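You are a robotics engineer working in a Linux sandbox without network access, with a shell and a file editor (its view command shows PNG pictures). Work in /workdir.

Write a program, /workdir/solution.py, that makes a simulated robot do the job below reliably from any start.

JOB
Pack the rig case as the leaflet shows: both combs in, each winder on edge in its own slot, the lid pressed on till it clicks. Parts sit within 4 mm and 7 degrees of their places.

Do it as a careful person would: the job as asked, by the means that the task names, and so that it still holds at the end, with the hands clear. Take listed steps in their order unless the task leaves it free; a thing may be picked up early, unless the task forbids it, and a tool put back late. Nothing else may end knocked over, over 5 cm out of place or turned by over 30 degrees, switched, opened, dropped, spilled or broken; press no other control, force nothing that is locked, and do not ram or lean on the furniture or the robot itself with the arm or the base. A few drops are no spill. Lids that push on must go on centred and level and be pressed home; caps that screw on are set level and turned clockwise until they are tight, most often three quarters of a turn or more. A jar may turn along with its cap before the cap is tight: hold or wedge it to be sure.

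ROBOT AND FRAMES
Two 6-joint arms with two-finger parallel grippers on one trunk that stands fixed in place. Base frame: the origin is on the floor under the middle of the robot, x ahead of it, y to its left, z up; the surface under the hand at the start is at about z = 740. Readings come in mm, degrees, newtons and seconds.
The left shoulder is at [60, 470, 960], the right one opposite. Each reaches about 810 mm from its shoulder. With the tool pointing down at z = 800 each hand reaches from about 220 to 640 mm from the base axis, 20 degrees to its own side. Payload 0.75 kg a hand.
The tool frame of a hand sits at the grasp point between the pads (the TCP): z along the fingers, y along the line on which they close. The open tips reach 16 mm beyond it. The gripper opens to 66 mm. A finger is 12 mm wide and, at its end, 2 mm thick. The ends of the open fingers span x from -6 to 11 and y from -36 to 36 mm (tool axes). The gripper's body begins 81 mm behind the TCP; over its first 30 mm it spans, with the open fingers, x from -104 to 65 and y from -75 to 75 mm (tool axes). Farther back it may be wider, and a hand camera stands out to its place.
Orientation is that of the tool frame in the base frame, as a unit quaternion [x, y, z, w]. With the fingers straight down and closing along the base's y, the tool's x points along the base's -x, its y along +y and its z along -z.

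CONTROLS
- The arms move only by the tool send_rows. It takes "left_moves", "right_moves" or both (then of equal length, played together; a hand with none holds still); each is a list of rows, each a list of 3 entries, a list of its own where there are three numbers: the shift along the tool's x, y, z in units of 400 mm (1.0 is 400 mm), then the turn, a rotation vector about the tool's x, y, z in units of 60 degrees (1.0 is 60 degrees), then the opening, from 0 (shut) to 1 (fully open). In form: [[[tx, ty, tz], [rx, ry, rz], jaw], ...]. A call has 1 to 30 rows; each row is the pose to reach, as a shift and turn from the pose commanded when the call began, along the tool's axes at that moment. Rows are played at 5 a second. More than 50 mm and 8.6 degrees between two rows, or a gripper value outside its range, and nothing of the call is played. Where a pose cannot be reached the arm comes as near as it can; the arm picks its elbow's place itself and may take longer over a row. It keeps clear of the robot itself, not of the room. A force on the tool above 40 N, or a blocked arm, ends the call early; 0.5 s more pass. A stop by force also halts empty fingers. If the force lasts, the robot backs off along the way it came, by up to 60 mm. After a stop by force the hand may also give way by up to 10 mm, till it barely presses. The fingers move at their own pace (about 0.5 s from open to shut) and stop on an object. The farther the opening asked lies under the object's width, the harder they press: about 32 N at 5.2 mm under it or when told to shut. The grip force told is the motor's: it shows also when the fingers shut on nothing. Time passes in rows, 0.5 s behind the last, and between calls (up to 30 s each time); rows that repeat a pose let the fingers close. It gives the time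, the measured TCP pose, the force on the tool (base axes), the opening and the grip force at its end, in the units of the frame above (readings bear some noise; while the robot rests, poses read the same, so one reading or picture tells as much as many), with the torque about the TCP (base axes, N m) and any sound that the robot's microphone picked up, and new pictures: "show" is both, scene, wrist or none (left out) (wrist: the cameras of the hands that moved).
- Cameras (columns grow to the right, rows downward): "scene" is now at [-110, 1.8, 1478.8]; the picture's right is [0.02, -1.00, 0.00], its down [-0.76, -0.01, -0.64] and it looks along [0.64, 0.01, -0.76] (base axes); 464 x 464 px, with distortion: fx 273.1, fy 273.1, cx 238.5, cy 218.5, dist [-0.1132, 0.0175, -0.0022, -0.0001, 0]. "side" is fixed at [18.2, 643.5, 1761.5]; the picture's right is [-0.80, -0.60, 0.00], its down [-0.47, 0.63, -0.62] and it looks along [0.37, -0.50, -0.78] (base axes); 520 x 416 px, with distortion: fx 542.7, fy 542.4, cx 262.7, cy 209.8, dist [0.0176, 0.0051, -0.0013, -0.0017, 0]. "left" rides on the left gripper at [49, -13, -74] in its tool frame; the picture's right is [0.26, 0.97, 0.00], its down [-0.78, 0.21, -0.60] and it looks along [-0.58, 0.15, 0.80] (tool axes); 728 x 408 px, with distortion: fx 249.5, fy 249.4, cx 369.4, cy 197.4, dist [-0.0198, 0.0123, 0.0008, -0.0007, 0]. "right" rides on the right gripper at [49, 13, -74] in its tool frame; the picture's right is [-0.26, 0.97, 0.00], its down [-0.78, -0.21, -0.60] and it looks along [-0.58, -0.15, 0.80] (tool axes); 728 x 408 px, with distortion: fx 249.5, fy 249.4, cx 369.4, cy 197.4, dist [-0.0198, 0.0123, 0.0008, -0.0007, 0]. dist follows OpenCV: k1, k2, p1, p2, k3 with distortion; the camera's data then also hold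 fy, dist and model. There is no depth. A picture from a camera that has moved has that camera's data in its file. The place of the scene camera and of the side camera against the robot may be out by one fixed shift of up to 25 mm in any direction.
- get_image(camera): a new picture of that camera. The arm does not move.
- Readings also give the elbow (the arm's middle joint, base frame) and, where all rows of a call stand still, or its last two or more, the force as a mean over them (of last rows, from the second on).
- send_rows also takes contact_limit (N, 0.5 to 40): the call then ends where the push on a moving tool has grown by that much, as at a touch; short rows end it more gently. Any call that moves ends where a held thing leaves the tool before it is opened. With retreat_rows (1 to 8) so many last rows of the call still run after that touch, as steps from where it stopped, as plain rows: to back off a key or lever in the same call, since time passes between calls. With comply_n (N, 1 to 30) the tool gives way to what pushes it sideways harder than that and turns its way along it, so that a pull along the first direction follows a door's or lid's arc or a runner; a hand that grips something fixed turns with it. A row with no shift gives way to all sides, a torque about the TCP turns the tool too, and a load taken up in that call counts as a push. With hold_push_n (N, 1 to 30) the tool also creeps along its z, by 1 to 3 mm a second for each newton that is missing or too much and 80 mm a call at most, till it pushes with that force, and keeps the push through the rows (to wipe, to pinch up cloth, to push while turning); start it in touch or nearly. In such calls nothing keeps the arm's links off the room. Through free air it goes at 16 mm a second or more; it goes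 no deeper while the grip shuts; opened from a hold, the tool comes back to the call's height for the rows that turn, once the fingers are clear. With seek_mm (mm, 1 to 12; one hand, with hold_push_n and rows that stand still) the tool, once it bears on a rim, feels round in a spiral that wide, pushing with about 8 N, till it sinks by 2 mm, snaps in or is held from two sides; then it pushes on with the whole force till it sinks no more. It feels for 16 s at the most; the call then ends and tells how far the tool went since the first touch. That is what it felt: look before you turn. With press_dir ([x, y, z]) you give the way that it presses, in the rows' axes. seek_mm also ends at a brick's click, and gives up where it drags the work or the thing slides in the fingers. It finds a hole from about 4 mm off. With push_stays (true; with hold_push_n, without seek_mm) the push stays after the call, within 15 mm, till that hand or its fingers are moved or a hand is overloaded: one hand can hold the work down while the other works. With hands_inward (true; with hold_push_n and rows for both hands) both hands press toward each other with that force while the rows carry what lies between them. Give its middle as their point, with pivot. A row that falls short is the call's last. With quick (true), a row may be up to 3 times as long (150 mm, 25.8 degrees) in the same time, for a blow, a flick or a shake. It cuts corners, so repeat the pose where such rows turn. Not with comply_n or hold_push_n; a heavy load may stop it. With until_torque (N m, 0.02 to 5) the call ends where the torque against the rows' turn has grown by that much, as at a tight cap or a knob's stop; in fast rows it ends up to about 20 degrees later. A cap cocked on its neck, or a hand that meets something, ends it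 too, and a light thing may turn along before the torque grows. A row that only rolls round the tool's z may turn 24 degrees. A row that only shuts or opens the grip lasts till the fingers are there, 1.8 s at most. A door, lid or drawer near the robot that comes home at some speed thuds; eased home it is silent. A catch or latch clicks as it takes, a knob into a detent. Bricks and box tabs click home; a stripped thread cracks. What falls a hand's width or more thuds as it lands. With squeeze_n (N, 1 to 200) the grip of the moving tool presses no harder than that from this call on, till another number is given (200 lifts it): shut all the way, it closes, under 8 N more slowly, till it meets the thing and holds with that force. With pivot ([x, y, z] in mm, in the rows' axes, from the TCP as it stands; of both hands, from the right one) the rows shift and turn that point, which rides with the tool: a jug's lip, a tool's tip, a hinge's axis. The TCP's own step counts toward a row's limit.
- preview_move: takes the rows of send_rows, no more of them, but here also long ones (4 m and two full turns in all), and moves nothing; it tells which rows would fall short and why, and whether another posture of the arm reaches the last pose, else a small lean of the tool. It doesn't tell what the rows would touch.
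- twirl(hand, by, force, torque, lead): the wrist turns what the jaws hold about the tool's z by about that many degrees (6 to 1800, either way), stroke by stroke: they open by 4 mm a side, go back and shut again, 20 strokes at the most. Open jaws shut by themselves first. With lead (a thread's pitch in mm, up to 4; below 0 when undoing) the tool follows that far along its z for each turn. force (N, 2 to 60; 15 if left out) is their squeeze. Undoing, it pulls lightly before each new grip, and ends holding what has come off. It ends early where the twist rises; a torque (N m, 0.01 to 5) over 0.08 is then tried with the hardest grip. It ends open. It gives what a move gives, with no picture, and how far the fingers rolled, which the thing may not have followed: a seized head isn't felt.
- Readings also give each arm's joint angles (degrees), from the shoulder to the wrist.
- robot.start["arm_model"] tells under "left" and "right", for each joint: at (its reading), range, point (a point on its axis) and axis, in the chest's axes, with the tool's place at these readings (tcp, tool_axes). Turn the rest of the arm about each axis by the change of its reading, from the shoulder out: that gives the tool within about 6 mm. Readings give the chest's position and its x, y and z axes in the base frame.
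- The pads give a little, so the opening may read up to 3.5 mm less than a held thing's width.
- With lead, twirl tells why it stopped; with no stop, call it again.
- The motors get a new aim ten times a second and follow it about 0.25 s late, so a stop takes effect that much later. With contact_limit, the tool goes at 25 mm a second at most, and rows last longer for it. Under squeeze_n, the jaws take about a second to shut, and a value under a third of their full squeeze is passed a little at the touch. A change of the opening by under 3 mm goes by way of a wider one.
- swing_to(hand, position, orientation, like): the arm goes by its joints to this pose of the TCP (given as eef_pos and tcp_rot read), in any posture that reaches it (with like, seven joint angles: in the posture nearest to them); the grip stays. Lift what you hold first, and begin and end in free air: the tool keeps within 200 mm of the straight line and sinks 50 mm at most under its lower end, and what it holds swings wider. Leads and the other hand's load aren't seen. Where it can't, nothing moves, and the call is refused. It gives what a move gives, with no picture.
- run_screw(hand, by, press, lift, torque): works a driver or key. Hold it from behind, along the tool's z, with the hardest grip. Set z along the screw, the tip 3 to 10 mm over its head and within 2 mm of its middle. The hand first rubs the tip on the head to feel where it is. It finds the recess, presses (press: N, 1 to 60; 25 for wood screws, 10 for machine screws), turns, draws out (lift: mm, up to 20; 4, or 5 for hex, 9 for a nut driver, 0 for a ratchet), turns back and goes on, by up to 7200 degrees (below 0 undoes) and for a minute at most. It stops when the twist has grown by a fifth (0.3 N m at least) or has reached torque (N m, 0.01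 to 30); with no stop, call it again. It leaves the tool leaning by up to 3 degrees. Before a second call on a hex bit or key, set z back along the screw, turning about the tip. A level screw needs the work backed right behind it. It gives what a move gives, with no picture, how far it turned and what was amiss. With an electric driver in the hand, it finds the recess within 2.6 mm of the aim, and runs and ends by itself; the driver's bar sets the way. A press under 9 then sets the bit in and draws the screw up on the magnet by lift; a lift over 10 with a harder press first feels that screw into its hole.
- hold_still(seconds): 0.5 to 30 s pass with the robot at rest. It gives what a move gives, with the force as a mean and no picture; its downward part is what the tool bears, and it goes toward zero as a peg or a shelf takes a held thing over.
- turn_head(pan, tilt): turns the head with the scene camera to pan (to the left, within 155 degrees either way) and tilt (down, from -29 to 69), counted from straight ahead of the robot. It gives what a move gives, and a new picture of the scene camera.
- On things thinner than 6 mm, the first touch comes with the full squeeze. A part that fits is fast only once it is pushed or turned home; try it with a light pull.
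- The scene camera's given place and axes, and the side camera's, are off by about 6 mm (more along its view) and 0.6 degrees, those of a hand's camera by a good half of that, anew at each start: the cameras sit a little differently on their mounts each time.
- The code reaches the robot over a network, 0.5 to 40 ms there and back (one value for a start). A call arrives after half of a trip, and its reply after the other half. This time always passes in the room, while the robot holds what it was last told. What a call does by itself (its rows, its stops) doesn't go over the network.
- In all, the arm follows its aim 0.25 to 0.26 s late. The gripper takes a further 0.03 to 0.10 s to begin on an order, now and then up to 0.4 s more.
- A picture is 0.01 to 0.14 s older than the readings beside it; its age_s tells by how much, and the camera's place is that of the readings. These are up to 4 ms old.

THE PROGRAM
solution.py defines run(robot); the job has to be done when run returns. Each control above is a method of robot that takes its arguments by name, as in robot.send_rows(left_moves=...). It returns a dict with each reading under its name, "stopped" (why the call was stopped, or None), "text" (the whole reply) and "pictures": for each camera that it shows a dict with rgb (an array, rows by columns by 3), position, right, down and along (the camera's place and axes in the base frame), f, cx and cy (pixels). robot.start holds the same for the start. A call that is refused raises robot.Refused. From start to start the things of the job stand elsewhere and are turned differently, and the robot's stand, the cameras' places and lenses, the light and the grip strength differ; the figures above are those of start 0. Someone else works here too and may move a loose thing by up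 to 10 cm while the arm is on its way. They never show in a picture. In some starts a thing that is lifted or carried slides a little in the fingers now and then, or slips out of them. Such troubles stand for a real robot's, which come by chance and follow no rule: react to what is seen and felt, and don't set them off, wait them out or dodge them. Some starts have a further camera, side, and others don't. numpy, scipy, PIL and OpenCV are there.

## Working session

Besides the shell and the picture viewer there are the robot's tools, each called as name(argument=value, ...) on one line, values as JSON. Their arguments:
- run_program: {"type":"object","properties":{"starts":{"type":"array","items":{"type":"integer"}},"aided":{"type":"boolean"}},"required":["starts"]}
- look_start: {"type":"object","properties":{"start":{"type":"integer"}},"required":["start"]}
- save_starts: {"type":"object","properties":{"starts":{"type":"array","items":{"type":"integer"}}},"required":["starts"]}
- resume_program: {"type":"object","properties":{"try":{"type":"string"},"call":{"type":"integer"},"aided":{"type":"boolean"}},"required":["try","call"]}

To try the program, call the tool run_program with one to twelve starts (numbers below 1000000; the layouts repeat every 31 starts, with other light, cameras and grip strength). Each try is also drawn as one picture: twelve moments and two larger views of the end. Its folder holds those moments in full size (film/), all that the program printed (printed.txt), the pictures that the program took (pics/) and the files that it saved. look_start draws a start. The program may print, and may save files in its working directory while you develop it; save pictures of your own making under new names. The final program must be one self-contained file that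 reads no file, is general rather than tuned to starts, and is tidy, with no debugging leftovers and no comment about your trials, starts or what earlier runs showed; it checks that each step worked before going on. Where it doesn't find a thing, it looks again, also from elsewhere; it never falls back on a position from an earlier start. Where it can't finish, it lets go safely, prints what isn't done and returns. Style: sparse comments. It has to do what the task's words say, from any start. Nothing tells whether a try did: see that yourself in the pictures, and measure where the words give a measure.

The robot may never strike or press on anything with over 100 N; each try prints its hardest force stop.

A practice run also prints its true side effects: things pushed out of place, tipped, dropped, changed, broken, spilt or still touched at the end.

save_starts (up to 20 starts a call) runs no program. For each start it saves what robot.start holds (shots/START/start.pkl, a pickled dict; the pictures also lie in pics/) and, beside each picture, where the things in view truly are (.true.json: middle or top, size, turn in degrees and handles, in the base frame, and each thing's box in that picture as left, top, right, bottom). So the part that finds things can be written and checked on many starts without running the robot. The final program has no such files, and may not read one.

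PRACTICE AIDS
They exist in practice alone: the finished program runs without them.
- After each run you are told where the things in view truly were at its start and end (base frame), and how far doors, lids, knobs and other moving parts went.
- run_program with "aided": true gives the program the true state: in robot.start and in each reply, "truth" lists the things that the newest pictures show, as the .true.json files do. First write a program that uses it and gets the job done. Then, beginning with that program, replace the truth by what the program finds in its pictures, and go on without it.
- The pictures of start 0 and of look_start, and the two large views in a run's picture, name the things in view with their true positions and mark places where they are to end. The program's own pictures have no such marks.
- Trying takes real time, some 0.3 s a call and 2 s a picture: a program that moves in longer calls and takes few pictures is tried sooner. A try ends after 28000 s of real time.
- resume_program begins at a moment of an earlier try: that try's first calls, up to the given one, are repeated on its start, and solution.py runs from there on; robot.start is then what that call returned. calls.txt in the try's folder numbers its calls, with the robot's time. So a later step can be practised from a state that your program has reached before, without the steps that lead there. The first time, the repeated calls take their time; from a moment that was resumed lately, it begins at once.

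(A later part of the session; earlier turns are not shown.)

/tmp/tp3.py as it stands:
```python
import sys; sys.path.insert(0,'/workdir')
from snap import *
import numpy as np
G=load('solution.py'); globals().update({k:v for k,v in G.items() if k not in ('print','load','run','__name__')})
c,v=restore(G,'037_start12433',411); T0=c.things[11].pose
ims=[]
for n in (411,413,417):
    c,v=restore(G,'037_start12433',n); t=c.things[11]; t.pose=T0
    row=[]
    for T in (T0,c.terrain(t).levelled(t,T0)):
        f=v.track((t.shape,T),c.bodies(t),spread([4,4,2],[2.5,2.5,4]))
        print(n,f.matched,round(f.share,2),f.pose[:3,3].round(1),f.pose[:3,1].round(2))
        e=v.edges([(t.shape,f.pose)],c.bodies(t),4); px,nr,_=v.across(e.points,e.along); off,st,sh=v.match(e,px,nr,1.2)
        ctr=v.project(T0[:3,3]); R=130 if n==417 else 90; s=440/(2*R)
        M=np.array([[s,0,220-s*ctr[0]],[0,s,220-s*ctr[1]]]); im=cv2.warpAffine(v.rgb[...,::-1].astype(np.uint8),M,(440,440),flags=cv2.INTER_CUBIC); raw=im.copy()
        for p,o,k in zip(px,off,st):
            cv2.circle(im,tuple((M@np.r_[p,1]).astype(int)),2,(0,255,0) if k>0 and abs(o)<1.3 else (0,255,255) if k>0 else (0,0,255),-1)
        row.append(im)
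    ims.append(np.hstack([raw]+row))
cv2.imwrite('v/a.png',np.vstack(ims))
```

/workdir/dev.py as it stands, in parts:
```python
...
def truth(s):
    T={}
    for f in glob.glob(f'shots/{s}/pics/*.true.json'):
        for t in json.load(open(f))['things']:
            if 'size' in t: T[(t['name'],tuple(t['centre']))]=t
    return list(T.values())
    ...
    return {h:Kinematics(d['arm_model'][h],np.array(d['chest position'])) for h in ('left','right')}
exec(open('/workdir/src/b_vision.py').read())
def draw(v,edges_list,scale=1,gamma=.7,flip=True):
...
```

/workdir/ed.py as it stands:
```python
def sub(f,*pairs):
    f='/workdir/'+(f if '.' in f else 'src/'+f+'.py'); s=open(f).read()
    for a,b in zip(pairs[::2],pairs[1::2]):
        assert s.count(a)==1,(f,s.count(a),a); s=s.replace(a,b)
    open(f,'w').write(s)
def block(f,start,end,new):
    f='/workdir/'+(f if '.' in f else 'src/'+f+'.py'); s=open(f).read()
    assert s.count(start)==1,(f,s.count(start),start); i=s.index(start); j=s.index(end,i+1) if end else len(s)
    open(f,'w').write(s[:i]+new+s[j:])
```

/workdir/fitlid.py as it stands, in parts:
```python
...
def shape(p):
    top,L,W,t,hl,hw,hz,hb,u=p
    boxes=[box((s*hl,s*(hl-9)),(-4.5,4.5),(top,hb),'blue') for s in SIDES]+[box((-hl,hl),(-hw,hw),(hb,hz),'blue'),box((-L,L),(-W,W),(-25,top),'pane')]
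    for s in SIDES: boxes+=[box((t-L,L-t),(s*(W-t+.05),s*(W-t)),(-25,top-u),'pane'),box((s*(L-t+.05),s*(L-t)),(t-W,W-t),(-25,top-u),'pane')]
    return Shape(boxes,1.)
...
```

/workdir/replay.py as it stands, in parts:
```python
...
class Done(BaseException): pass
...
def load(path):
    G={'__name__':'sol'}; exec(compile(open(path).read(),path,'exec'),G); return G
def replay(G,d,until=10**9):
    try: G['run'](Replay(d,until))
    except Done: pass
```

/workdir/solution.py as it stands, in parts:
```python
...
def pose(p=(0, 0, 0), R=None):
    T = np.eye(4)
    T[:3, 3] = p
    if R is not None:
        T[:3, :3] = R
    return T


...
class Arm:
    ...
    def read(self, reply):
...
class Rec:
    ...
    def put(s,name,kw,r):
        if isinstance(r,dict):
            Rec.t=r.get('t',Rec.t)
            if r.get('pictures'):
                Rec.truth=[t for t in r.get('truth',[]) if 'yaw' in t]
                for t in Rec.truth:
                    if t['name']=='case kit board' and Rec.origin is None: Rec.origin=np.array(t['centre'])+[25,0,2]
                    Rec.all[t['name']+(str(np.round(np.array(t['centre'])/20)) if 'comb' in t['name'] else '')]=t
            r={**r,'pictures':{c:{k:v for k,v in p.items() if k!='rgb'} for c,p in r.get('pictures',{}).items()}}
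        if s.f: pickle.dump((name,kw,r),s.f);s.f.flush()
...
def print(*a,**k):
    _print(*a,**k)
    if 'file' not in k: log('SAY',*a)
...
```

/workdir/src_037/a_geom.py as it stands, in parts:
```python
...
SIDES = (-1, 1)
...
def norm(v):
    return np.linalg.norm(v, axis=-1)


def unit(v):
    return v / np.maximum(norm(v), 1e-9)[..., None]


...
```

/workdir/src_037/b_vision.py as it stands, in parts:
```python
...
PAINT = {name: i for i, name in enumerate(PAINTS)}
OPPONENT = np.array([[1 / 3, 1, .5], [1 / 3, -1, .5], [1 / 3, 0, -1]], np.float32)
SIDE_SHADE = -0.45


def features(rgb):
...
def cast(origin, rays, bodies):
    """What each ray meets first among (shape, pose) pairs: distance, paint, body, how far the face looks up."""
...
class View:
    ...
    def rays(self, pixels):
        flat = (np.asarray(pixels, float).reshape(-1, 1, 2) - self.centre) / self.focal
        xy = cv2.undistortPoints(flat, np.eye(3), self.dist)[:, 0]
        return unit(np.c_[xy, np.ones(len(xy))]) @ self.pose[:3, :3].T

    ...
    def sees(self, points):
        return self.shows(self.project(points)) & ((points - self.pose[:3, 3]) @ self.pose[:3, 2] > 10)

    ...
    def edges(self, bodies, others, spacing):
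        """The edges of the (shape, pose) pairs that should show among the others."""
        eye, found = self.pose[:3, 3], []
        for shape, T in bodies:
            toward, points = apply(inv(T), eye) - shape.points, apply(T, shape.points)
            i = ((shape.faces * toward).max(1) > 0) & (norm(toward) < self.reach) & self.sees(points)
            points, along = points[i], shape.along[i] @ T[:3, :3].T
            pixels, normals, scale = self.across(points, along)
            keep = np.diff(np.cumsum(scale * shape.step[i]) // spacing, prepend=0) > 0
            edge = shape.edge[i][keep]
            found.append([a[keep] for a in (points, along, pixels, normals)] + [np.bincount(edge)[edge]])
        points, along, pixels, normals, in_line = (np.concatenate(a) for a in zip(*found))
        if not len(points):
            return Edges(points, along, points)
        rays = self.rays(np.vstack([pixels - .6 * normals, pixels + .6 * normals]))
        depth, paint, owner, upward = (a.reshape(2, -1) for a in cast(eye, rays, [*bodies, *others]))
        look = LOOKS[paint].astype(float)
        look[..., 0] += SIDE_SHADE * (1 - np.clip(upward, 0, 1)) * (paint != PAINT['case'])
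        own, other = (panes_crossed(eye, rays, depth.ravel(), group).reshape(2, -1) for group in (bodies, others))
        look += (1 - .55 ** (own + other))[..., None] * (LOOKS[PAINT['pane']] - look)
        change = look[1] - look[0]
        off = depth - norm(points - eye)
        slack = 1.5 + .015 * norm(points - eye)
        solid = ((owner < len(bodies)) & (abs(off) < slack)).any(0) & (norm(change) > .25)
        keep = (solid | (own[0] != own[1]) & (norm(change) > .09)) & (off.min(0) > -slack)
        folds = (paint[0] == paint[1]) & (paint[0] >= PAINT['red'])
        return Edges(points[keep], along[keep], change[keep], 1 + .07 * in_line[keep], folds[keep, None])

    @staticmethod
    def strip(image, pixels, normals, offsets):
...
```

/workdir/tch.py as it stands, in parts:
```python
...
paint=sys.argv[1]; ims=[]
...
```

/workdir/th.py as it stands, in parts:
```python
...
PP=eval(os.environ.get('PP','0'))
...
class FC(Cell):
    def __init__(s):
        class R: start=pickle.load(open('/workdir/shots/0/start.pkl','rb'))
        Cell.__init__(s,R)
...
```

```bash
cd /workdir && export OMP_NUM_THREADS=1 && cat > /tmp/e2.py <<'E'
from ed import *
sub('b_vision','''            i = ((shape.faces * toward).max(1) > 0) & (norm(toward) < self.reach) & self.sees(points)
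''','''            facing = (shape.faces * unit(toward)).max(1)
            i = (facing > 0) & (norm(toward) < self.reach) & self.sees(points)
''','''for a in (points, along, pixels, normals)] + [np.bincount(edge)[edge]])
        points, along, pixels, normals, in_line =''','''for a in (points, along, pixels, normals, facing[i])] + [np.bincount(edge)[edge]])
        points, along, pixels, normals, facing, in_line =''',
'''        slack = 1.5 + .015 * norm(points - eye)
''','''        coloured = (paint >= PAINT['red']) & (owner < len(bodies))
        slack = 1.5 + np.clip(coloured * .0024 / facing * (PP & 1), .015, .2) * norm(points - eye)
''','''        folds = (paint[0] == paint[1]) & (paint[0] >= PAINT['red'])
''','''        folds = (paint[0] == paint[1]) & (paint[0] >= PAINT['red'])
        for side in SIDES if folds.any() and PP & 2 else ():
            keep[folds] &= cast(eye, self.rays((pixels + 2.5 * side * normals)[folds]), bodies)[1] > 0
''')
E
PYTHONPATH=. python3 /tmp/e2.py; for pp in 0 3; do echo "== PP $pp"; time PP=$pp N=5 python3 th.py free w;  PP=$pp N=5 python3 th.py confirm w; PP=$pp N=6 python3 th.py load w 5; done 2>&1 | grep -v "^$\|user\|sys"
```

```text
== PP 0
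multiprocessing.pool.RemoteTraceback: 
"""
Traceback (most recent call last):
  File "/workdir/th.py", line 50, in job
    T,x=one(e,p); R.append((e['run'],e['n'],x.name,err(e,e['after'],x),err(e,T,x)))
        ~~~^^^^^
  File "/workdir/th.py", line 34, in one
    if e['kind']=='free': return (x.pose if c.follow(v,x,e['cov'],*e['args']) else None),x
                                            ~~~~~~~~^^^^^^^^^^^^^^^^^^^^^^^^^
  File "<string>", line 1166, in follow
  File "<string>", line 519, in track
  File "<string>", line 477, in fit
  File "<string>", line 519, in <lambda>
  File "<string>", line 394, in edges
IndexError: boolean index did not match indexed array along axis 0; size of axis is 502 but size of corresponding boolean axis is 2
"""
The above exception was the direct cause of the following exception:
Traceback (most recent call last):
  File "/workdir/th.py", line 55, in <module>
IndexError: boolean index did not match indexed array along axis 0; size of axis is 502 but size of corresponding boolean axis is 2
real	0m1.077s
multiprocessing.pool.RemoteTraceback: 
"""
Traceback (most recent call last):
  File "/workdir/th.py", line 50, in job
    T,x=one(e,p); R.append((e['run'],e['n'],x.name,err(e,e['after'],x),err(e,T,x)))
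        ~~~^^^^^
  File "/workdir/th.py", line 35, in one
    return (x.pose if c.confirm(v,x) else None),x
                      ~~~~~~~~~^^^^^
  File "<string>", line 1192, in confirm
  File "<string>", line 519, in track
  File "<string>", line 477, in fit
  File "<string>", line 519, in <lambda>
  File "<string>", line 394, in edges
IndexError: boolean index did not match indexed array along axis 0; size of axis is 500 but size of corresponding boolean axis is 2
"""
The above exception was the direct cause of the following exception:
Traceback (most recent call last):
  File "/workdir/th.py", line 55, in <module>
IndexError: boolean index did not match indexed array along axis 0; size of axis is 500 but size of corresponding boolean axis is 2
multiprocessing.pool.RemoteTraceback: 
"""
Traceback (most recent call last):
  File "/workdir/th.py", line 50, in job
    T,x=one(e,p); R.append((e['run'],e['n'],x.name,err(e,e['after'],x),err(e,T,x)))
        ~~~^^^^^
  File "/workdir/th.py", line 32, in one
    try: c.follow_load(a,v,e['rivals']); return x.pose,x
         ~~~~~~~~~~~~~^^^^^^^^^^^^^^^^^
  File "<string>", line 1212, in follow_load
  File "<string>", line 1212, in <genexpr>
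  File "<string>", line 1166, in follow
  File "<string>", line 519, in track
  File "<string>", line 477, in fit
  File "<string>", line 519, in <lambda>
  File "<string>", line 394, in edges
IndexError: boolean index did not match indexed array along axis 0; size of axis is 475 but size of corresponding boolean axis is 2
"""
The above exception was the direct cause of the following exception:
Traceback (most recent call last):
  File "/workdir/th.py", line 55, in <module>
IndexError: boolean index did not match indexed array along axis 0; size of axis is 475 but size of corresponding boolean axis is 2
== PP 3
multiprocessing.pool.RemoteTraceback: 
"""
Traceback (most recent call last):
  File "/workdir/th.py", line 50, in job
    T,x=one(e,p); R.append((e['run'],e['n'],x.name,err(e,e['after'],x),err(e,T,x)))
        ~~~^^^^^
  File "/workdir/th.py", line 34, in one
    if e['kind']=='free': return (x.pose if c.follow(v,x,e['cov'],*e['args']) else None),x
                                            ~~~~~~~~^^^^^^^^^^^^^^^^^^^^^^^^^
  File "<string>", line 1166, in follow
  File "<string>", line 519, in track
  File "<string>", line 477, in fit
  File "<string>", line 519, in <lambda>
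  File "<string>", line 393, in edges
IndexError: boolean index did not match indexed array along axis 0; size of axis is 2 but size of corresponding boolean axis is 502
"""
The above exception was the direct cause of the following exception:
Traceback (most recent call last):
  File "/workdir/th.py", line 55, in <module>
IndexError: boolean index did not match indexed array along axis 0; size of axis is 2 but size of corresponding boolean axis is 502
real	0m0.587s
multiprocessing.pool.RemoteTraceback: 
"""
Traceback (most recent call last):
  File "/workdir/th.py", line 50, in job
    T,x=one(e,p); R.append((e['run'],e['n'],x.name,err(e,e['after'],x),err(e,T,x)))
        ~~~^^^^^
  File "/workdir/th.py", line 35, in one
    return (x.pose if c.confirm(v,x) else None),x
                      ~~~~~~~~~^^^^^
  File "<string>", line 1192, in confirm
  File "<string>", line 519, in track
  File "<string>", line 477, in fit
  File "<string>", line 519, in <lambda>
  File "<string>", line 393, in edges
IndexError: boolean index did not match indexed array along axis 0; size of axis is 2 but size of corresponding boolean axis is 406
"""
The above exception was the direct cause of the following exception:
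Traceback (most recent call last):
  File "/workdir/th.py", line 55, in <module>
IndexError: boolean index did not match indexed array along axis 0; size of axis is 2 but size of corresponding boolean axis is 406
multiprocessing.pool.RemoteTraceback: 
"""
Traceback (most recent call last):
  File "/workdir/th.py", line 50, in job
    T,x=one(e,p); R.append((e['run'],e['n'],x.name,err(e,e['after'],x),err(e,T,x)))
        ~~~^^^^^
  File "/workdir/th.py", line 32, in one
    try: c.follow_load(a,v,e['rivals']); return x.pose,x
         ~~~~~~~~~~~~~^^^^^^^^^^^^^^^^^
  File "<string>", line 1212, in follow_load
  File "<string>", line 1212, in <genexpr>
  File "<string>", line 1166, in follow
  File "<string>", line 519, in track
  File "<string>", line 477, in fit
  File "<string>", line 519, in <lambda>
  File "<string>", line 393, in edges
IndexError: boolean index did not match indexed array along axis 0; size of axis is 2 but size of corresponding boolean axis is 475
"""
The above exception was the direct cause of the following exception:
Traceback (most recent call last):
  File "/workdir/th.py", line 55, in <module>
IndexError: boolean index did not match indexed array along axis 0; size of axis is 2 but size of corresponding boolean axis is 475
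```

```bash
cd /workdir && export OMP_NUM_THREADS=1 && cat > /tmp/e2.py <<'E'
from ed import *
sub('b_vision','''coloured = (paint >= PAINT['red']) & (owner < len(bodies))''','''coloured = ((paint >= PAINT['red']) & (owner < len(bodies))).any(0)''')
E
PYTHONPATH=. python3 /tmp/e2.py; for pp in 0 3; do echo "== PP $pp"; time PP=$pp N=5 python3 th.py free w 2>&1 | tail -8;  PP=$pp N=5 python3 th.py confirm w 2>&1 | tail -8; PP=$pp N=6 python3 th.py load w 5 2>&1 | tail -8; done 2>&1 | grep -v "^$\|user\|sys"
```

```text
== PP 0
winder old n 763 lost 1 mean [0.06 0.15 0.38 0.91] rms [0.51 0.62 0.79 1.76] >2.5mm 16 >4mm 7 >4deg 23
winder new n 763 lost 2 mean [0.05 0.15 0.36 0.88] rms [0.48 0.62 0.76 1.63] >2.5mm 14 >4mm 5 >4deg 23
014_start24 200 long blue wi [-1.3  2.1  6.5  1.5] [-1.2  2.1  6.5  1.4]
015_start0 141 long green w [1.6 0.  2.2 7.7] [ 1.6 -0.1  2.1  7.7]
015_start10 143 long orange  [ 4.2 -0.   2.5 18.6] None
015_start10 147 long orange  [ 4.1  0.2  2.4 18.6] [ 4.   0.2  2.5 18.6]
015_start33 242 long yellow  [ 0.6 -0.9  4.2  1. ] [ 0.6 -0.9  3.3  0.9]
real	0m20.001s
winder old n 245 lost 32 mean [-0.04 -0.02 -0.    0.16] rms [0.36 0.49 0.11 0.17] >2.5mm 0 >4mm 0 >4deg 0
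winder new n 245 lost 26 mean [-0.05 -0.   -0.    0.16] rms [0.37 0.49 0.11 0.17] >2.5mm 0 >4mm 0 >4deg 0
winder old n 307 lost 1 mean [-0.06  0.09  0.18 -0.23] rms [0.48 1.23 1.1  1.62] >2.5mm 18 >4mm 9 >4deg 7
winder new n 307 lost 0 mean [-0.11 -0.02  0.23  0.33] rms [0.51 0.85 0.88 1.31] >2.5mm 17 >4mm 4 >4deg 5
014_start24 191 long blue wi [ -1.8   3.7   3.7 -12.3] [ 0.1  2.7  3.5 -1.8]
014_start27 500 short orange [-0.4 -0.2  0.4 -1. ] [-0.4  0.3  3.3  9.5]
014_start27 577 short blue w [-1.4  0.4  4.  -3.7] [-2.   1.3  3.9 -4.2]
014_start27 584 short blue w [-0.1  0.6  4.3 -1.2] [-0.7 -0.1  3.9 -0.4]
015_start10 153 long orange  [-1.   0.2 -0.1 -1.7] [-1.3  2.2 -4.7  5.7]
015_start33 125 long green w [ 0.4 -0.3  0.1 -0.9] [ 0.6 -0.6  1.5  5. ]
== PP 3
winder old n 763 lost 1 mean [0.06 0.15 0.38 0.91] rms [0.51 0.62 0.79 1.76] >2.5mm 16 >4mm 7 >4deg 23
winder new n 763 lost 0 mean [-0.24  0.13  0.37  1.95] rms [0.73 0.6  0.75 2.85] >2.5mm 15 >4mm 4 >4deg 104
014_start27 357 short yellow [-0.3  0.6  0.3  1.7] [-1.2  0.3  0.6  6. ]
015_start0 141 long green w [1.6 0.  2.2 7.7] [ 1.6 -0.2  2.3  7.2]
015_start0 315 short yellow [ 0.5 -0.3  0.2  0.5] [-0.7 -0.   0.2  5.3]
015_start0 339 short red wi [-0.3 -0.4  0.5  0.8] [-1.6 -0.4  0.7  5.2]
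015_start10 115 long green w [ 0.1 -0.1  2.5  2.6] [ 0.4 -1.   5.7  0.1]
real	0m21.879s
winder old n 245 lost 32 mean [-0.04 -0.02 -0.    0.16] rms [0.36 0.49 0.11 0.17] >2.5mm 0 >4mm 0 >4deg 0
winder new n 245 lost 23 mean [-0.05 -0.02  0.    0.16] rms [0.37 0.46 0.11 0.18] >2.5mm 0 >4mm 0 >4deg 0
winder old n 307 lost 1 mean [-0.06  0.09  0.18 -0.23] rms [0.48 1.23 1.1  1.62] >2.5mm 18 >4mm 9 >4deg 7
winder new n 307 lost 0 mean [-0.11 -0.06  0.21  0.27] rms [0.49 0.81 0.82 1.03] >2.5mm 15 >4mm 3 >4deg 2
014_start24 370 short red wi [-0.6  1.2 -0.2  0.2] [-0.8  1.3  2.6  4.1]
014_start27 577 short blue w [-1.4  0.4  4.  -3.7] [-2.   1.2  3.8 -2.3]
014_start27 584 short blue w [-0.1  0.6  4.3 -1.2] [-0.6  0.9  3.7 -1.1]
015_start10 153 long orange  [-1.   0.2 -0.1 -1.7] [-1.4  1.4 -3.9  2. ]
014_start23 277 long yellow  [1.5 0.1 0.7 5.1] [-3.7  1.8 -1.6 -2.1]
```

```bash
cd /workdir && export OMP_NUM_THREADS=1 && for pp in 2 1; do echo "== PP $pp"; PP=$pp N=3 python3 th.py free w 2>&1 | tail -8;  PP=$pp N=3 python3 th.py confirm w 2>&1 | tail -8; PP=$pp N=0 python3 th.py load w 5 2>&1 | tail -8; done 2>&1 | grep -v "^$\|user\|sys\| old"; for pp in 0 2 3; do PP=$pp N=0 python3 th.py load all 2>&1 | grep "winder new"; done
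```

```text
== PP 2
winder new n 763 lost 1 mean [0.05 0.16 0.34 0.87] rms [0.48 0.61 0.77 1.66] >2.5mm 16 >4mm 4 >4deg 25
014_start18 237 short yellow None [-0.2  0.6 -2.2  7. ]
014_start24 200 long blue wi [-1.3  2.1  6.5  1.5] [-1.3  2.1  6.5  1.6]
014_start27 156 long green w [0.9 0.3 2.9 4.4] [0.9 0.3 3.1 4.3]
winder new n 245 lost 23 mean [-0.05 -0.03  0.    0.16] rms [0.36 0.46 0.11 0.17] >2.5mm 0 >4mm 0 >4deg 0
winder new n 307 lost 0 mean [-0.11 -0.03  0.22  0.35] rms [0.49 0.83 0.92 1.34] >2.5mm 18 >4mm 6 >4deg 7
== PP 1
winder new n 763 lost 0 mean [-0.26  0.14  0.34  1.98] rms [0.75 0.6  0.8  2.87] >2.5mm 21 >4mm 7 >4deg 101
014_start18 284 short yellow [-0.4 -0.2  0.2  0.9] [-1.5 -0.2  0.2  5.2]
014_start24 200 long blue wi [-1.3  2.1  6.5  1.5] [-0.1  2.   6.1  3. ]
014_start27 286 long yellow  [ 0.3 -0.1  0.8  0.4] [-0.8 -0.2  0.7  5.1]
winder new n 245 lost 26 mean [-0.05 -0.01 -0.    0.16] rms [0.36 0.48 0.1  0.18] >2.5mm 0 >4mm 0 >4deg 0
winder new n 307 lost 0 mean [-0.1  -0.02  0.24  0.29] rms [0.48 0.85 0.89 1.19] >2.5mm 18 >4mm 3 >4deg 3
winder new n 669 lost 0 mean [-0.09  0.02 -0.03  0.16] rms [0.48 0.81 0.72 1.08] >2.5mm 18 >4mm 4 >4deg 5
winder new n 669 lost 0 mean [-0.09  0.02 -0.04  0.19] rms [0.48 0.77 0.72 1.11] >2.5mm 14 >4mm 4 >4deg 6
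winder new n 669 lost 0 mean [-0.09 -0.01 -0.05  0.17] rms [0.48 0.73 0.72 1.07] >2.5mm 13 >4mm 5 >4deg 5
```

```bash
cd /workdir && export OMP_NUM_THREADS=1 && cp src_037/b_vision.py src/b_vision.py && cat > /tmp/e2.py <<'E'
from ed import *
sub('b_vision','''        folds = (paint[0] == paint[1]) & (paint[0] >= PAINT['red'])
''','''        folds = (paint[0] == paint[1]) & (paint[0] >= PAINT['red'])
        for side in SIDES * int(folds.any()):
            keep[folds] &= cast(eye, self.rays((pixels + side * SHARPNESS * normals)[folds]), bodies)[1] > 0
''','''SIDE_SHADE = -0.45
''','''SIDE_SHADE = -0.45
SHARPNESS = 2.5  # pixels; a fold nearer than this to the outline does not show
''')
E
PYTHONPATH=. python3 /tmp/e2.py; ./mk.sh; grep -n "^SIDES" src/*.py; python3 /tmp/tp3.py; cat tch.py; cat src/g_find.py
```

```text
src/a_geom.py:12:SIDES = (-1, 1)
411 86 0.93 [163.7 351.2  -1.2] [ 0.17 -0.01  0.99]
411 74 0.79 [163.5 350.8  -4.6] [-0.01 -0.    1.  ]
413 103 0.71 [164.  351.3  -0.9] [ 0.18 -0.    0.98]
413 78 0.71 [163.8 350.4  -3.5] [-0.02  0.02  1.  ]
417 202 0.96 [164.  350.8  -0.7] [ 0.19 -0.01  0.98]
417 74 0.69 [163.7 349.8  -3. ] [0.   0.03 1.  ]
exec(open('/workdir/dsl.py').read())
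paint=sys.argv[1]; ims=[]
for a in sys.argv[2:]:
    n,ks=a.split(':'); V,T=loadds(n)
    for k in eval('['+ks+']'):
        c=Chart(V[k]); im=cv2.remap(V[k].rgb,V[k].project(c.GRID).astype(np.float32),None,cv2.INTER_LINEAR).astype(np.uint8)
        im[c.cells[paint]==0]//=2
        m=(c.cells[paint]==2).astype(np.uint8); im[cv2.dilate(m,disc(1))>m]=(255,0,255)
        im=np.ascontiguousarray(im[260:30:-1,520:40:-1]); cv2.putText(im,f'{n}:{k}',(5,15),0,.5,(0,255,0),1); ims.append(im)
dev.grid(ims,3,'v/a.png')


# ---------------------------------------------------------------- finding things

def sight_board(view, bodies):
    """Matches a plan of the board to a picture laid flat; gives the board's pose and the match."""
    level, step, size = TABLE_HEIGHT + BOARD_THICKNESS, 6, 261
    origin = np.array([500., 0, level])
    ground = np.c_[(lattice((0, 0), (size - 1, size - 1), 1) - size // 2) * step, np.zeros(size * size)]
    flat = cv2.remap(view.features, view.project(ground + origin).reshape(size, size, 2).astype(np.float32), None,
                     cv2.INTER_LINEAR, borderMode=cv2.BORDER_REPLICATE)
    corner, eye = np.array([-210., -414, 0]), 5000 * EZ
    points = np.c_[lattice(corner[:2], (162, 414), step), np.zeros(63 * 139)]
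    plan = LOOKS[cast(eye, unit(points - eye), bodies)[1]].reshape(63, 139, 3)
    gain, best = np.float32([1, 1.5, 1.5]), (-1, None)
    for yaw in range(-60, 61, 2):
        turned = cv2.warpAffine(flat.clip([3.5, -.1, -.1], [6, .3, .6]).astype(np.float32),
                                cv2.getRotationMatrix2D((size // 2, size // 2), -yaw, 1), (size, size),
                                borderMode=cv2.BORDER_REPLICATE)
        _, match, _, (column, row) = cv2.minMaxLoc(cv2.matchTemplate(turned * gain, plan * gain, cv2.TM_CCOEFF_NORMED))
        if match > best[0]:
            best = match, pose(origin) @ turn(EZ, yaw) @ pose(ground[row * size + column] - corner)
    return best


class Chart:
    """A picture laid flat just above the board; for each paint a cell is unknown (0), without it (1) or with it (2)."""

    STEP, LEVEL = 2, 10.
    GRID = np.moveaxis(np.mgrid[-320:380:STEP, -540:580:STEP], 0, -1) @ np.eye(2, 3) + LEVEL * EZ

    def __init__(self, view):
        self.view, self.eye = view, view.pose[:3, 3]
        pixels = view.project(self.GRID)
        clear = view.sees(self.GRID) & (unit(self.eye - self.GRID)[..., 2] > .5)
        looks = sample(view.features, pixels)
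        x, y = self.GRID[..., 0], self.GRID[..., 1]
        board = on_board(self.GRID)
        table = clear & ~board & (x > TABLE_EDGE)
        bare = clear & board & ((abs(x) > 85) | (abs(y) > 130)) & (norm(looks[..., 1:]) < .25)
        looks -= np.median(looks[bare], 0) if bare.sum() > 200 else LOOKS[PAINT['board']]
        masks = colour_masks(looks)
        known = clear & ~np.any(list(masks.values()), 0)
        pale, light = norm(looks[..., 1:]) < .18, np.where(clear, looks[..., 0], 1)
        masks['comb'] = pale & (light > .14) & (cv2.morphologyEx(light, cv2.MORPH_TOPHAT, np.ones((21, 21))) > .22)
        masks['paper'] = pale & ~board & (looks[..., 2] < .5 * np.percentile(np.r_[looks[table, 2], .4], 80))
        washed = board & (sample(view.washed, pixels) > .15)
        self.cells = {}
        for paint, mask in masks.items():
            mask = cv2.morphologyEx((mask & clear).astype(np.uint8), cv2.MORPH_OPEN, disc(1))
            mask = cv2.morphologyEx(mask, cv2.MORPH_CLOSE, disc(5 if paint == 'comb' else 3))
            self.cells[paint] = np.where(mask, 2, known & ~washed if paint in FADING else known).astype(np.uint8)

    def blobs(self, paint):
        count, labels, stats, _ = cv2.connectedComponentsWithStats(self.cells[paint] // 2)
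        return [self.GRID[labels == k] for k in range(1, count) if stats[k, cv2.CC_STAT_AREA] > 60]

    def at_height(self, points, z):
        return self.eye + (points - self.eye) * (z - self.eye[2]) / np.minimum(points[..., 2:] - self.eye[2], -10)

    def outline(self, corners):
        return (self.at_height(corners, self.LEVEL) - self.GRID[0, 0])[:, :2] / self.STEP

    def erase(self, paint, corners):
        hull = cv2.convexHull(np.round(self.outline(corners))[:, ::-1].astype(np.int32))
        cv2.polylines(self.cells[paint], [hull], True, 0, 3)
        cv2.fillConvexPoly(self.cells[paint], hull, 0)

    def tally(self, paint, corners):
        """Counts the cells of each kind in the rim around a convex body's outline, and within it."""
        outline = self.outline(corners)
        (top, left), (bottom, right) = np.maximum([outline.min(0) - 7, outline.max(0) + 9], 0).astype(int)
        window = self.cells[paint][top:bottom, left:right]
        if not window.size:
            return np.zeros((2, 3))
        zones = np.zeros(window.shape, np.uint8)
        hull = cv2.convexHull(((outline - (top, left))[:, ::-1] * 8).astype(np.int32))
        cv2.polylines(zones, [hull], True, 3, 13, shift=3)
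        cv2.fillConvexPoly(zones, hull, 6, shift=3)
        return np.bincount((zones + window).ravel(), minlength=9).reshape(3, 3)[1:]


def overlap(charts, paint, corners):
    """How well a convex body's outlines agree with the patches of its paint, 0 to 1."""
    rim, within = sum(chart.tally(paint, corners) for chart in charts)
    return within[2] / (within @ [.03, 1, 1] + rim[2] + 10)


def fit_outline(charts, paint, corners, T, scales):
    """Moves a convex body, by about `scales` (a twist), till its outlines agree best."""
    free = np.diag(scales)[np.flatnonzero(scales)]
    result = optimize.minimize(lambda z: .002 * z @ z - overlap(charts, paint, apply(nudged(T, z @ free), corners)),
                               np.zeros(len(free)), method='Nelder-Mead',
                               options=dict(initial_simplex=np.eye(len(free) + 1, len(free), -1), xatol=.1, fatol=.005))
    return -result.fun, nudged(T, result.x @ free)


def guesses(charts, thing, terrain):
    """The poses in which the part could have made the patches of its colour, by places, the likeliest first."""
    found, seeds = [], []
    for chart in charts:
        for blob in chart.blobs(thing.colour):
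            _, sizes, axes = np.linalg.svd(blob - blob.mean(0), full_matrices=False)
            spare = sizes[0] * np.sqrt(3 / len(blob)) - thing.patch[:, 0].max()
            for middle in [blob.mean(0) + k * spare * axes[0] for k in (SIDES if spare > 35 else [0])]:
                if all(norm(middle - other) > 18 or abs(axes[0] @ axis) < .95 for other, axis in seeds):
                    seeds.append((middle, axes[0]))
                    found += stances(charts, chart, thing, terrain, middle, axes[0])
    places, scales = [], np.r_[5, 5, 4, np.array([7, 7, 5]) * DEG]
    found.sort(key=lambda guess: -guess[0])
    while found and len(places) < 4:
        here = [guess for guess in found if apart(guess[1], found[0][1])[0] < 25]
        found = [guess for guess in found if apart(guess[1], here[0][1])[0] >= 25]
        firsts = {abs(T[2, 2]) > .5: (T, near) for _, T, near in reversed(here)}
        scores, poses = zip(*(fit_outline(near, thing.colour, thing.patch, T, scales) for T, near in firsts.values()))
        places.append((max(scores), poses))
    return [poses for score, poses in sorted(places, key=lambda place: -place[0]) if score > .25]


def stances(charts, chart, thing, terrain, middle, direction):
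    around = middle + lattice((-30, -30, 0), (30, 30, 0))
    near = [other for other in charts if other is chart or other.tally(thing.colour, around)[1, 1:].sum() > 300]
    for roll in (0, 90) if thing.kind != 'lid' else (0,):
        T = turn(EZ, heading(direction)) @ turn(EX, roll)
        hull = apply(T, thing.hull)
        T[:3, 3] = chart.at_height(middle, np.median(terrain.height(middle + hull)) - hull[:, 2].min())
        yield *fit_outline(near, thing.colour, thing.patch, T, [10, 10, 0, 0, 0, 10 * DEG]), near


def overview(cell):
    """Looks for the whole board with the head, one way after another; gives the chart and the base's pose by it."""
    for arm in cell.arms:
        cell.park(arm)
    for pan, tilt in ((0, 48), (-25, 52), (25, 52), (0, 35)):
        view = View(cell.call(cell.robot.turn_head, pan=pan, tilt=tilt)['pictures']['scene'], 2000., 1.7)
        camera, fixed = view.pose, cell.bodies()[:2]
        view.pose = inv(sight_board(view, fixed)[1]) @ camera
        L = lever(view.pose[:3, 3])
        fit = view.locate(fixed, cell.bodies()[2:], L @ spread([8, 8, 12], [1, 1, 1.5]) @ L.T)
        if fit.share > .5 and fit.matched > 300:
            view.pose, board = fit.pose, camera @ inv(fit.pose)
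            board = pose((*board[:2, 3], TABLE_HEIGHT + BOARD_THICKNESS)) @ turn(EZ, rotvec(board)[2] / DEG)
            return Chart(view), inv(board)
    raise Setback('the kit board is not in sight')


def find_leaflet(charts):
    """The pose of the leaflet's foot, by its white sheet."""
    corners = apply(SHEET_LEAN, lattice(*SHEET.extent))
    feet = [pose((x, y, -BOARD_THICKNESS)) for x, y in lattice((140, -400), (340, 400), 40)]
    foot = max(feet, key=lambda T: sum(chart.tally('paper', apply(T, corners))[1] @ [0, -1, 1] for chart in charts))
    return fit_outline(charts, 'paper', corners, foot, [20, 20, 0, 0, 0, 10 * DEG])[1]


def read_stripes(view, sheet):
    """The colours of the stripes in the leaflet's picture from above, nearest first; None if one is not clear."""
    order = {}
    for kind, (a, b) in STRIPES.items():
        stripes = lattice((0, a, -5), (0, b, 5), 1) + np.outer(FIRST_STRIPE + STRIPE_PITCH * np.arange(5), EZ)[:, None]
        pixels = view.project(apply(sheet, stripes))
        masks = colour_masks(1.5 * sample(view.features, pixels))
        votes = np.transpose([(masks[colour] & view.shows(pixels)).mean(1) for colour in COLOURS])
        order[kind] = [COLOURS[k] for k in votes.argmax(1)]
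        if len(set(order[kind])) < 5 or (votes.max(1) < .6 * votes.sum(1) + .02).any():
            return None
    return order


def read_leaflet(cell, charts):
    """Finds the leaflet and reads the winders' order from it."""
    panel, spent = (0, np.mean(list(STRIPES.values())), FIRST_STRIPE + 2 * STRIPE_PITCH), []
    cov = spread([6, 6, .5], [.2, .5, 2])
    for distance in (230, 190, 270, 170, 210, 250):
        with contextlib.suppress(Setback):
            sheet = charts[0].view.track((SHEET, find_leaflet(charts) @ SHEET_LEAN), cell.bodies(), cov).pose
            cell.leaflet = sheet @ inv(SHEET_LEAN)
            view = cell.inspect(apply(sheet, panel), distance, cell.arms, spent, unit(EZ - sheet[:3, 0] * 2))
            spent.append(view.pose[:3, 3])
            charts = charts + [Chart(view)]
            order = read_stripes(view, view.track((SHEET, sheet), cell.bodies(), cov).pose)
            note('leaflet %s' % order)
            if order:
                return order
    raise Setback('the leaflet cannot be read')


def closeness(view, thing, T, share=1):
    """About how many pixels a picture gives a millimetre of the part's middle share, less as more of it is hidden."""
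    return view.sees(apply(T, share * thing.patch)).mean() ** 2 * view.focal[0] / norm(T[:3, 3] - view.pose[:3, 3])


def seen_closely(charts, thing, T, shares=(1,)):
    return any(closeness(chart.view, thing, T, share) > .6 for chart in charts for share in shares)


def prove(cell, charts, thing, T):
    """Fits a guess to the closest pictures; gives how well it agrees (0 to 1), on how many points, and the pose."""
    charts = sorted(charts, key=lambda chart: -closeness(chart.view, thing, T))[:3]
    cov, matched, shown = spread([4, 3, 3], [2 if thing.kind == 'lid' else 9, 3, 2], T), 0, 10
    for chart in charts + charts[:1]:
        fit = chart.view.track((thing.shape, T), cell.bodies(thing), cov)
        matched, shown = matched + fit.matched, shown + fit.shown
        if fit.share > .5:
            T, cov = fit.pose, fit.cov + spread(.4, .4)
    corners = apply(T, thing.patch)
    sunk = (-BOARD_THICKNESS * ~on_board(corners, -4) - corners[:, 2]).max()
    return matched / shown * overlap(charts, thing.colour, corners) ** .5 - .04 * max(sunk - 5, 0), matched, T


def identify(cell, charts, thing, poses, terrain, slack):
    """The best of these poses, if any is good; a comb's outline does not tell which way its teeth point."""
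    poses = [T for T in poses if seen_closely(charts, thing, T, (1, .6))]
    score, _, T = max([(0, 0, None)] + [prove(cell, charts, thing, T) for T in poses], key=lambda proof: proof[0])
    if thing.kind == 'comb' and score > .2:
        score, _, T = max((prove(cell, charts, thing, T @ turn(EX, roll)) for roll in range(0, 360, 30)),
                          key=lambda proof: proof[0] ** 2 * proof[1])
    if score > .2:
        level_score, _, level = prove(cell, charts, thing, terrain.levelled(thing, T))
        if level_score > score - .06:
            score, T = max(score, level_score), level
    note('identify %s %.2f' % (thing.name, score))
    return T if score > (.55 if thing.winder else .45) * (1 - slack) else None


def search(cell, charts, thing):
    """Looks for a part wherever its colour shows, then where it was last seen, and then all over the board."""
    terrain, visited = Terrain(cell.bodies(cell.lid)), []
    twins = [twin for twin in cell.things if twin.colour == thing.colour]
    known = [apply(twin.pose, twin.patch) for twin in twins if twin.pose is not None]
    known.append(apply(cell.leaflet @ SHEET_LEAN, lattice(*SHEET.extent)))
    for distance in (210, 250) * 10:
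        for chart, corners in itertools.product(charts, known):
            chart.erase(thing.colour, corners)
        guessed = guesses(charts, thing, terrain) + [(thing.last_seen,)] * (thing.last_seen is not None)
        if visited or guessed and seen_closely(charts, thing, guessed[0][0]):
            thing.pose = identify(cell, charts, thing, sum(guessed, ()), terrain, .18 * (len(visited) > 3))
        places = [(poses[0][:3, 3], 2) for poses in guessed]
        places += [(p, 1) for p in lattice((-150, -330, 0), (90, 330, 0), 240)]
        places = [p for p, looks in places if sum(norm(p - q) < 50 for q in visited) < looks]
        if thing.pose is not None or not places:
            return
        visited.append(places[0])
        with contextlib.suppress(Setback):
            charts.append(Chart(cell.inspect(places[0], distance, cell.arms, [chart.eye for chart in charts])))


def strike_missing(cell, chart, *sure):
    """Forgets the loose parts that the chart shows not to be where they were; tells if there were any."""
    missing = []
    for thing in cell.things:
        if thing.pose is not None and not thing.packed and thing not in sure:
            _, without, painted = chart.tally(thing.colour, apply(thing.pose, thing.patch))[1]
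            if without > 1.5 * painted + 50:
                note('missing %s %d %d' % (thing.name, without, painted))
                missing.append(thing)
                thing.pose = None
    return bool(missing)


def take_stock(cell, *sure, charts=None):
    """Finds the parts whose place is not known; larger ones first, as they hide smaller twins."""
    charts = charts or [overview(cell)[0]]
    strike_missing(cell, charts[0], *sure)
    for thing in sorted(cell.things, key=lambda thing: -thing.half[0]):
        if thing.pose is None:
            search(cell, charts, thing)
            thing.check_seat()


def audit(cell, things):
    """Looks at these parts, from several sides if need be; tells whether they all sit in their places."""
    spent, doubtful = [], list(things)
    for suspect in things:
        for distance in (170, 150, 190):
            if suspect in doubtful:
                view = cell.inspect(suspect.home[:3, 3], distance, cell.arms, spent, unit(EZ - EX))
                spent = spent[-2:] + [view.pose[:3, 3]]
                cell.follow_case(view)
                doubtful = [t for t in doubtful if not (closeness(view, t, t.home) > .7 and cell.confirm(view, t))]
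        if suspect in doubtful:
            if not cell.follow(view, suspect, spread([3, 3, 4], 4)):
                suspect.pose = None
            suspect.check_seat()
    return all(thing.packed for thing in things)
```

```bash
cd /workdir && cat tsearch.py; cat tsurv.py; cat plantest.py pt.sh
```

```text
import sys,pickle
from replay import *
import numpy as np
d='runs/025_start6214'
G=load(d+'/solution.py'); Rec=G['Rec']
og,op=G['guesses'],G['prove']
def ps(T): return '%s hd %.0f z %.2f y %.2f'%(T[:3,3].round(0),G['heading'](T[:3,0]),T[2,2],T[2,1])
def guesses(charts,thing,terrain):
    r=og(charts,thing,terrain)
    if Rec.n>100 and len(charts)<=3:
        print(Rec.n,'guesses',[[ps(T) for T in p] for p in r])
        if len(charts)==3:
            ims=[]
            for c in charts:
                pix=c.view.project(c.GRID).astype(np.float32)
                rgb=cv2.remap(c.view.rgb,pix,None,cv2.INTER_LINEAR)[...,::-1].astype(np.uint8)
                ims.append(np.vstack([rgb[30:150,350:],np.dstack([c.cells['blue']*120]*3)[30:150,350:]]))
            cv2.imwrite('v/s%d.png'%Rec.n,cv2.resize(np.hstack(ims),None,fx=2,fy=2))
    return r
def prove(cell,charts,thing,T):
    r=op(cell,charts,thing,T)
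    if Rec.n>100 and len(charts)<=3: print('   prove',ps(T),'->',round(r[0],2),r[1],ps(r[2]))
    return r
G['guesses'],G['prove']=guesses,prove
replay(G,d,303)
import sys
from replay import *
import numpy as np
for d in sys.argv[1:]:
    G=load('solution.py'); out=[]; G['Arm'].astray=lambda *a:False
    def hook(kind,v,cell,arm):
        if kind=='look': out.append('%s%.2f/%.2f'%('' if v.located else 'UN',v.last.share,v.last.weakest))
    G['HOOK']=hook
    def stop(*a): raise Done()
    G['read_leaflet']=stop
    replay(G,d); print(d[5:],' '.join(out).replace('0.','.'),flush=True)
import os,sys,pickle,json,glob
os.environ['LOGF']='/dev/stdout'
exec(open('/workdir/solution.py').read())
exec(open('/workdir/aid.py').read())
class R: pass
for s in eval(sys.argv[1]):
    r=R(); r.start=pickle.load(open(f'shots/{s}/start.pkl','rb'))
    Rec.all={}
    for f in glob.glob(f'shots/{s}/pics/*.true.json'):
        for t in json.load(open(f))['things']:
            if 'size' in t: Rec.all[t['name']+(str(t['centre']) if 'comb' in t['name'] else '')]=t
    Rec.origin=np.array(Rec.all['rig case']['centre'])-[0,0,12]
    cell=Cell(r)
    for arm in cell.arms: arm.stand=pose(-Rec.origin)
    try: find_things(cell,None)
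    except Exception as e: _print(s,'skip',repr(e)); continue
    if s in (2,3,6,23,24,27,28): cell.leaflet=(cell.leaflet[0],pickle.load(open('leaf.pkl','rb'))[s])
    if s==26: cell.leaflet=(cell.leaflet[0],pose((211,32,-12)))
    if s==3: cell.leaflet=(cell.leaflet[0],pose((210,-38,-12))@turn(EZ,9.7))
    if s==2: cell.leaflet=(cell.leaflet[0],pose((196,-82,-12)))
    give_seats(cell,{'long': ['red', 'yellow', 'blue', 'orange', 'green'], 'short': ['blue', 'green', 'orange', 'red', 'yellow']})
    cell.combs[0].pose, cell.combs[1].pose = sorted((comb.pose for comb in cell.combs), key=lambda T: -T[1, 3])
    _print('==',s,Rec.origin,flush=True)
    for _ in range(13):
        t=next_part(cell,collections.Counter())
        giver=None
        for k in range(6):
            try: p=plan_move(cell,t,giver)
            except Setback as e: _print('FAIL',t.name,t.pose[:3,3],t.pose[:3,0],e,flush=True); break
            t.pose=p.goal
            if giver: giver.load=None
            giver=None
            if p.purpose=='home': break
            if p.purpose=='pass':
                giver=p.arm; giver.q=giver.joints(p.goal@p.held); giver.width=28; giver.load=t
        t.pose=t.home; t.packed=True
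    _,a,T=plan_touch(cell,cell.terrain(),t.pose[:3,3]+[-22,0,0],-50*EZ); _print('PRESS',a.name,np.round(a.joints(T)/DEG),T[2,:3].round(2),flush=True)
#!/bin/bash
cd /workdir; export OMP_NUM_THREADS=1
(python3 -u plantest.py "${2:-range(0,16)}" 2>&1 | cat > /tmp/a.txt & python3 -u plantest.py "${3:-range(16,31)}" 2>&1 | cat > /tmp/b.txt; wait); cat /tmp/a.txt /tmp/b.txt | awk -v m=${1:-16} '/==|FAIL|Error/{print} /PLAN/{for(i=1;i<=NF;i++) if($i=="cost" && $(i+1)>m) print}' | sed 's/\[0 0s\] PLAN//; s/ winder//; s/lean.*//' | awk '/==/{h=$0; next} {if(h) print h; h=""; print}'
```

```bash
cd /workdir && diff -r src_037 src | head -90; cat > tfind.py <<'E'
# tfind.py mk runs... : saves the survey views;  tfind.py SRC : finds all parts in them and compares with the truth
import sys,glob,pickle,os
import numpy as np, cv2, dev
import multiprocessing as mp
def mk(d):
    import replay as R
    G=R.load(d+'/solution.py')
    def stop(cell,*a,charts=None):
        charts=charts or a[0]
        pickle.dump(dict(leaflet=cell.leaflet,views=[dict(png=cv2.imencode('.png',v.rgb.astype(np.uint8))[1],f=v.focal[0],fy=v.focal[1],cx=v.centre[0],cy=v.centre[1],dist=v.dist,position=v.pose[:3,3],right=v.pose[:3,0],down=v.pose[:3,1],along=v.pose[:3,2],clear=v.clear,reach=v.reach,spacing=v.spacing) for v in (c.view for c in charts)]),open('ds/f_%s.pkl'%d[5:],'wb'))
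        raise R.Done()
    G['take_stock']=stop; R.replay(G,d)
def job(f):
    G={}; exec(''.join(open(x).read() for x in sorted(glob.glob(sys.argv[1]+'/*.py'))),G); cv2.setNumThreads(1)
    S=[]; G['note']=lambda s:S.append(float(s.split()[-1]))
    class R: start=pickle.load(open('/workdir/shots/0/start.pkl','rb'))
    c=G['Cell'](R); D=pickle.load(open(f,'rb')); c.leaflet=D['leaflet']; charts=[]
    class Stop(BaseException): pass
    def inspect(*a): raise Stop()
    c.inspect=inspect
    for p in D['views']:
        v=G['View']({**p,'rgb':cv2.imdecode(p['png'],1)},p['reach'],p['spacing']); v.clear=p['clear']; charts.append(G['Chart'](v))
    TR=dev.truth(int(f.split('start')[1][:-4])%31); org=[np.array(t['centre'])+[25,0,2] for t in TR if t['name']=='case kit board'][0]; out=[]
    for th in sorted(c.things,key=lambda t:-t.half[0]):
        S.clear()
        try: G['search'](c,charts,th)
        except Stop: pass
        cand=[t for t in TR if th.name in t['name']]; T=th.pose
        if T is None or not cand: out.append((f[5:-4],th.name,S[0] if S else -1,np.nan,np.nan)); continue
        t=min(cand,key=lambda t:np.linalg.norm(np.array(t['centre'])-org-T[:3,3]))
        out.append((f[5:-4],th.name,S[0],np.linalg.norm(np.array(t['centre'])-org-T[:3,3]),np.degrees(np.arccos(min(1,abs(T[2,2]))))-min(t['tilt'],180-t['tilt'])))
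    return out
if sys.argv[1]=='mk': mp.Pool(2).map(mk,sys.argv[2:],1)
else:
    R=[r for o in mp.Pool(2).map(job,sorted(glob.glob('ds/f_*.pkl')),1) for r in o]
    for g in ('winder','lid'):
        A=np.array([r[2:] for r in R if g in r[1]]); ok=~np.isnan(A[:,1])
        print(g,len(A),'unfound',(~ok).sum(),'score pct',np.percentile(A[ok,0],[0,5,50]).round(2),'err',np.percentile(A[ok,1],[50,95,100]).round(1),'tilt',np.percentile(abs(A[ok,2]),[50,95,100]).round(1))
    for r in R:
        if r[1]!='comb' and (r[3]>4 or abs(r[4])>6 or np.isnan(r[3]) and r[2]>=0): print(r[0],r[1],*np.round(r[2:],2))
E
export OMP_NUM_THREADS=1; time python3 tfind.py mk runs/034_* runs/036_* runs/037_* 2>&1 | tail -5; ls ds/f_* | wc -l
```

```text
diff -r src_037/b_vision.py src/b_vision.py
17a18
> SHARPNESS = 2.5  # pixels; a fold nearer than this to the outline does not show
220a222,223
>         for side in SIDES * int(folds.any()):
>             keep[folds] &= cast(eye, self.rays((pixels + side * SHARPNESS * normals)[folds]), bodies)[1] > 0
diff -r src_037/h_plan.py src/h_plan.py
85,86c85,97
<     terrain, plans = cell.terrain(thing), []
<     face = thing.face(EZ - EY * giver.side if giver else EZ)
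---
>     terrain, across = cell.terrain(thing), np.cross(EZ, thing.pose[:3, 0])
>     ups = [EZ - EY * giver.side] if giver else [EZ + .45 * side * across for side in SIDES]
>     plans = [plan for face in set(map(thing.face, ups)) for plan in grasp_plans(cell, thing, face, terrain, giver)]
>     if not giver and girth(thing, thing.face())[1] < 10 and cheapest(plans).cost > 20:
>         plans += drag_plans(cell, thing, thing.face(), terrain)
>     best = cheapest(plans)
>     if best.cost > 150:
>         raise Setback('no grasp in reach')
>     return best
> 
> 
> def grasp_plans(cell, thing, face, terrain, giver):
>     """The best grasp from that face for each free arm and each purpose."""
110,116c121
<             plans.append(Plan(base[k] + cost[k] + ending[k], arm, face, made[k], spans[k], tools[k], purpose, goals[k]))
<     if not giver and girth(thing, face)[1] < 10 and cheapest(plans).cost > 20:
<         plans += drag_plans(cell, thing, face, terrain)
<     best = cheapest(plans)
<     if best.cost > 150:
<         raise Setback('no grasp in reach')
<     return best
---
>             yield Plan(base[k] + cost[k] + ending[k], arm, face, made[k], spans[k], tools[k], purpose, goals[k])
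diff -r src_037/i_pack.py src/i_pack.py
18a19
>             rivals += [before @ turn(EX, roll) for roll in (-30, -15, 15, 30)] * (thing.winder and thing.face() % 2)
30
real	1m45.340s
user	3m22.312s
sys	0m1.162s
```

```bash
cd /workdir && export OMP_NUM_THREADS=1; time python3 tfind.py src_037 2>&1 | tail -20;  python3 tfind.py src 2>&1 | tail -20
```

```text
winder 300 unfound 48 score pct [0.66 0.72 0.81] err [0.6 1.3 2.8] tilt [ 0.6  1.7 10.6]
lid 30 unfound 2 score pct [0.48 0.53 0.7 ] err [0.8 4.2 5.1] tilt [0.3 1.2 1.5]
034_start18618 short orange winder 0.75 2.81 10.56
034_start18619 lid 0.48 5.13 0.94
034_start18621 long yellow winder 0.77 2.09 8.86
036_start15509 long orange winder 0.45 nan nan
037_start12433 lid 0.58 4.96 1.36
winder 300 unfound 47 score pct [0.68 0.72 0.82] err [  0.6   1.5 207.5] tilt [ 0.6  2.1 12.3]
lid 30 unfound 2 score pct [0.49 0.56 0.7 ] err [0.8 3.2 5.2] tilt [0.3 0.8 1.6]
034_start18618 short orange winder 0.78 2.82 10.87
034_start18619 lid 0.49 5.19 0.98
034_start18621 long red winder 0.73 2.96 12.28
037_start12404 short orange winder 0.78 207.51 6.88
037_start12433 short green winder 0.71 4.53 3.96
037_start12445 short yellow winder 0.68 2.05 7.03
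real	2m36.057s
user	5m0.464s
sys	0m0.957s
```

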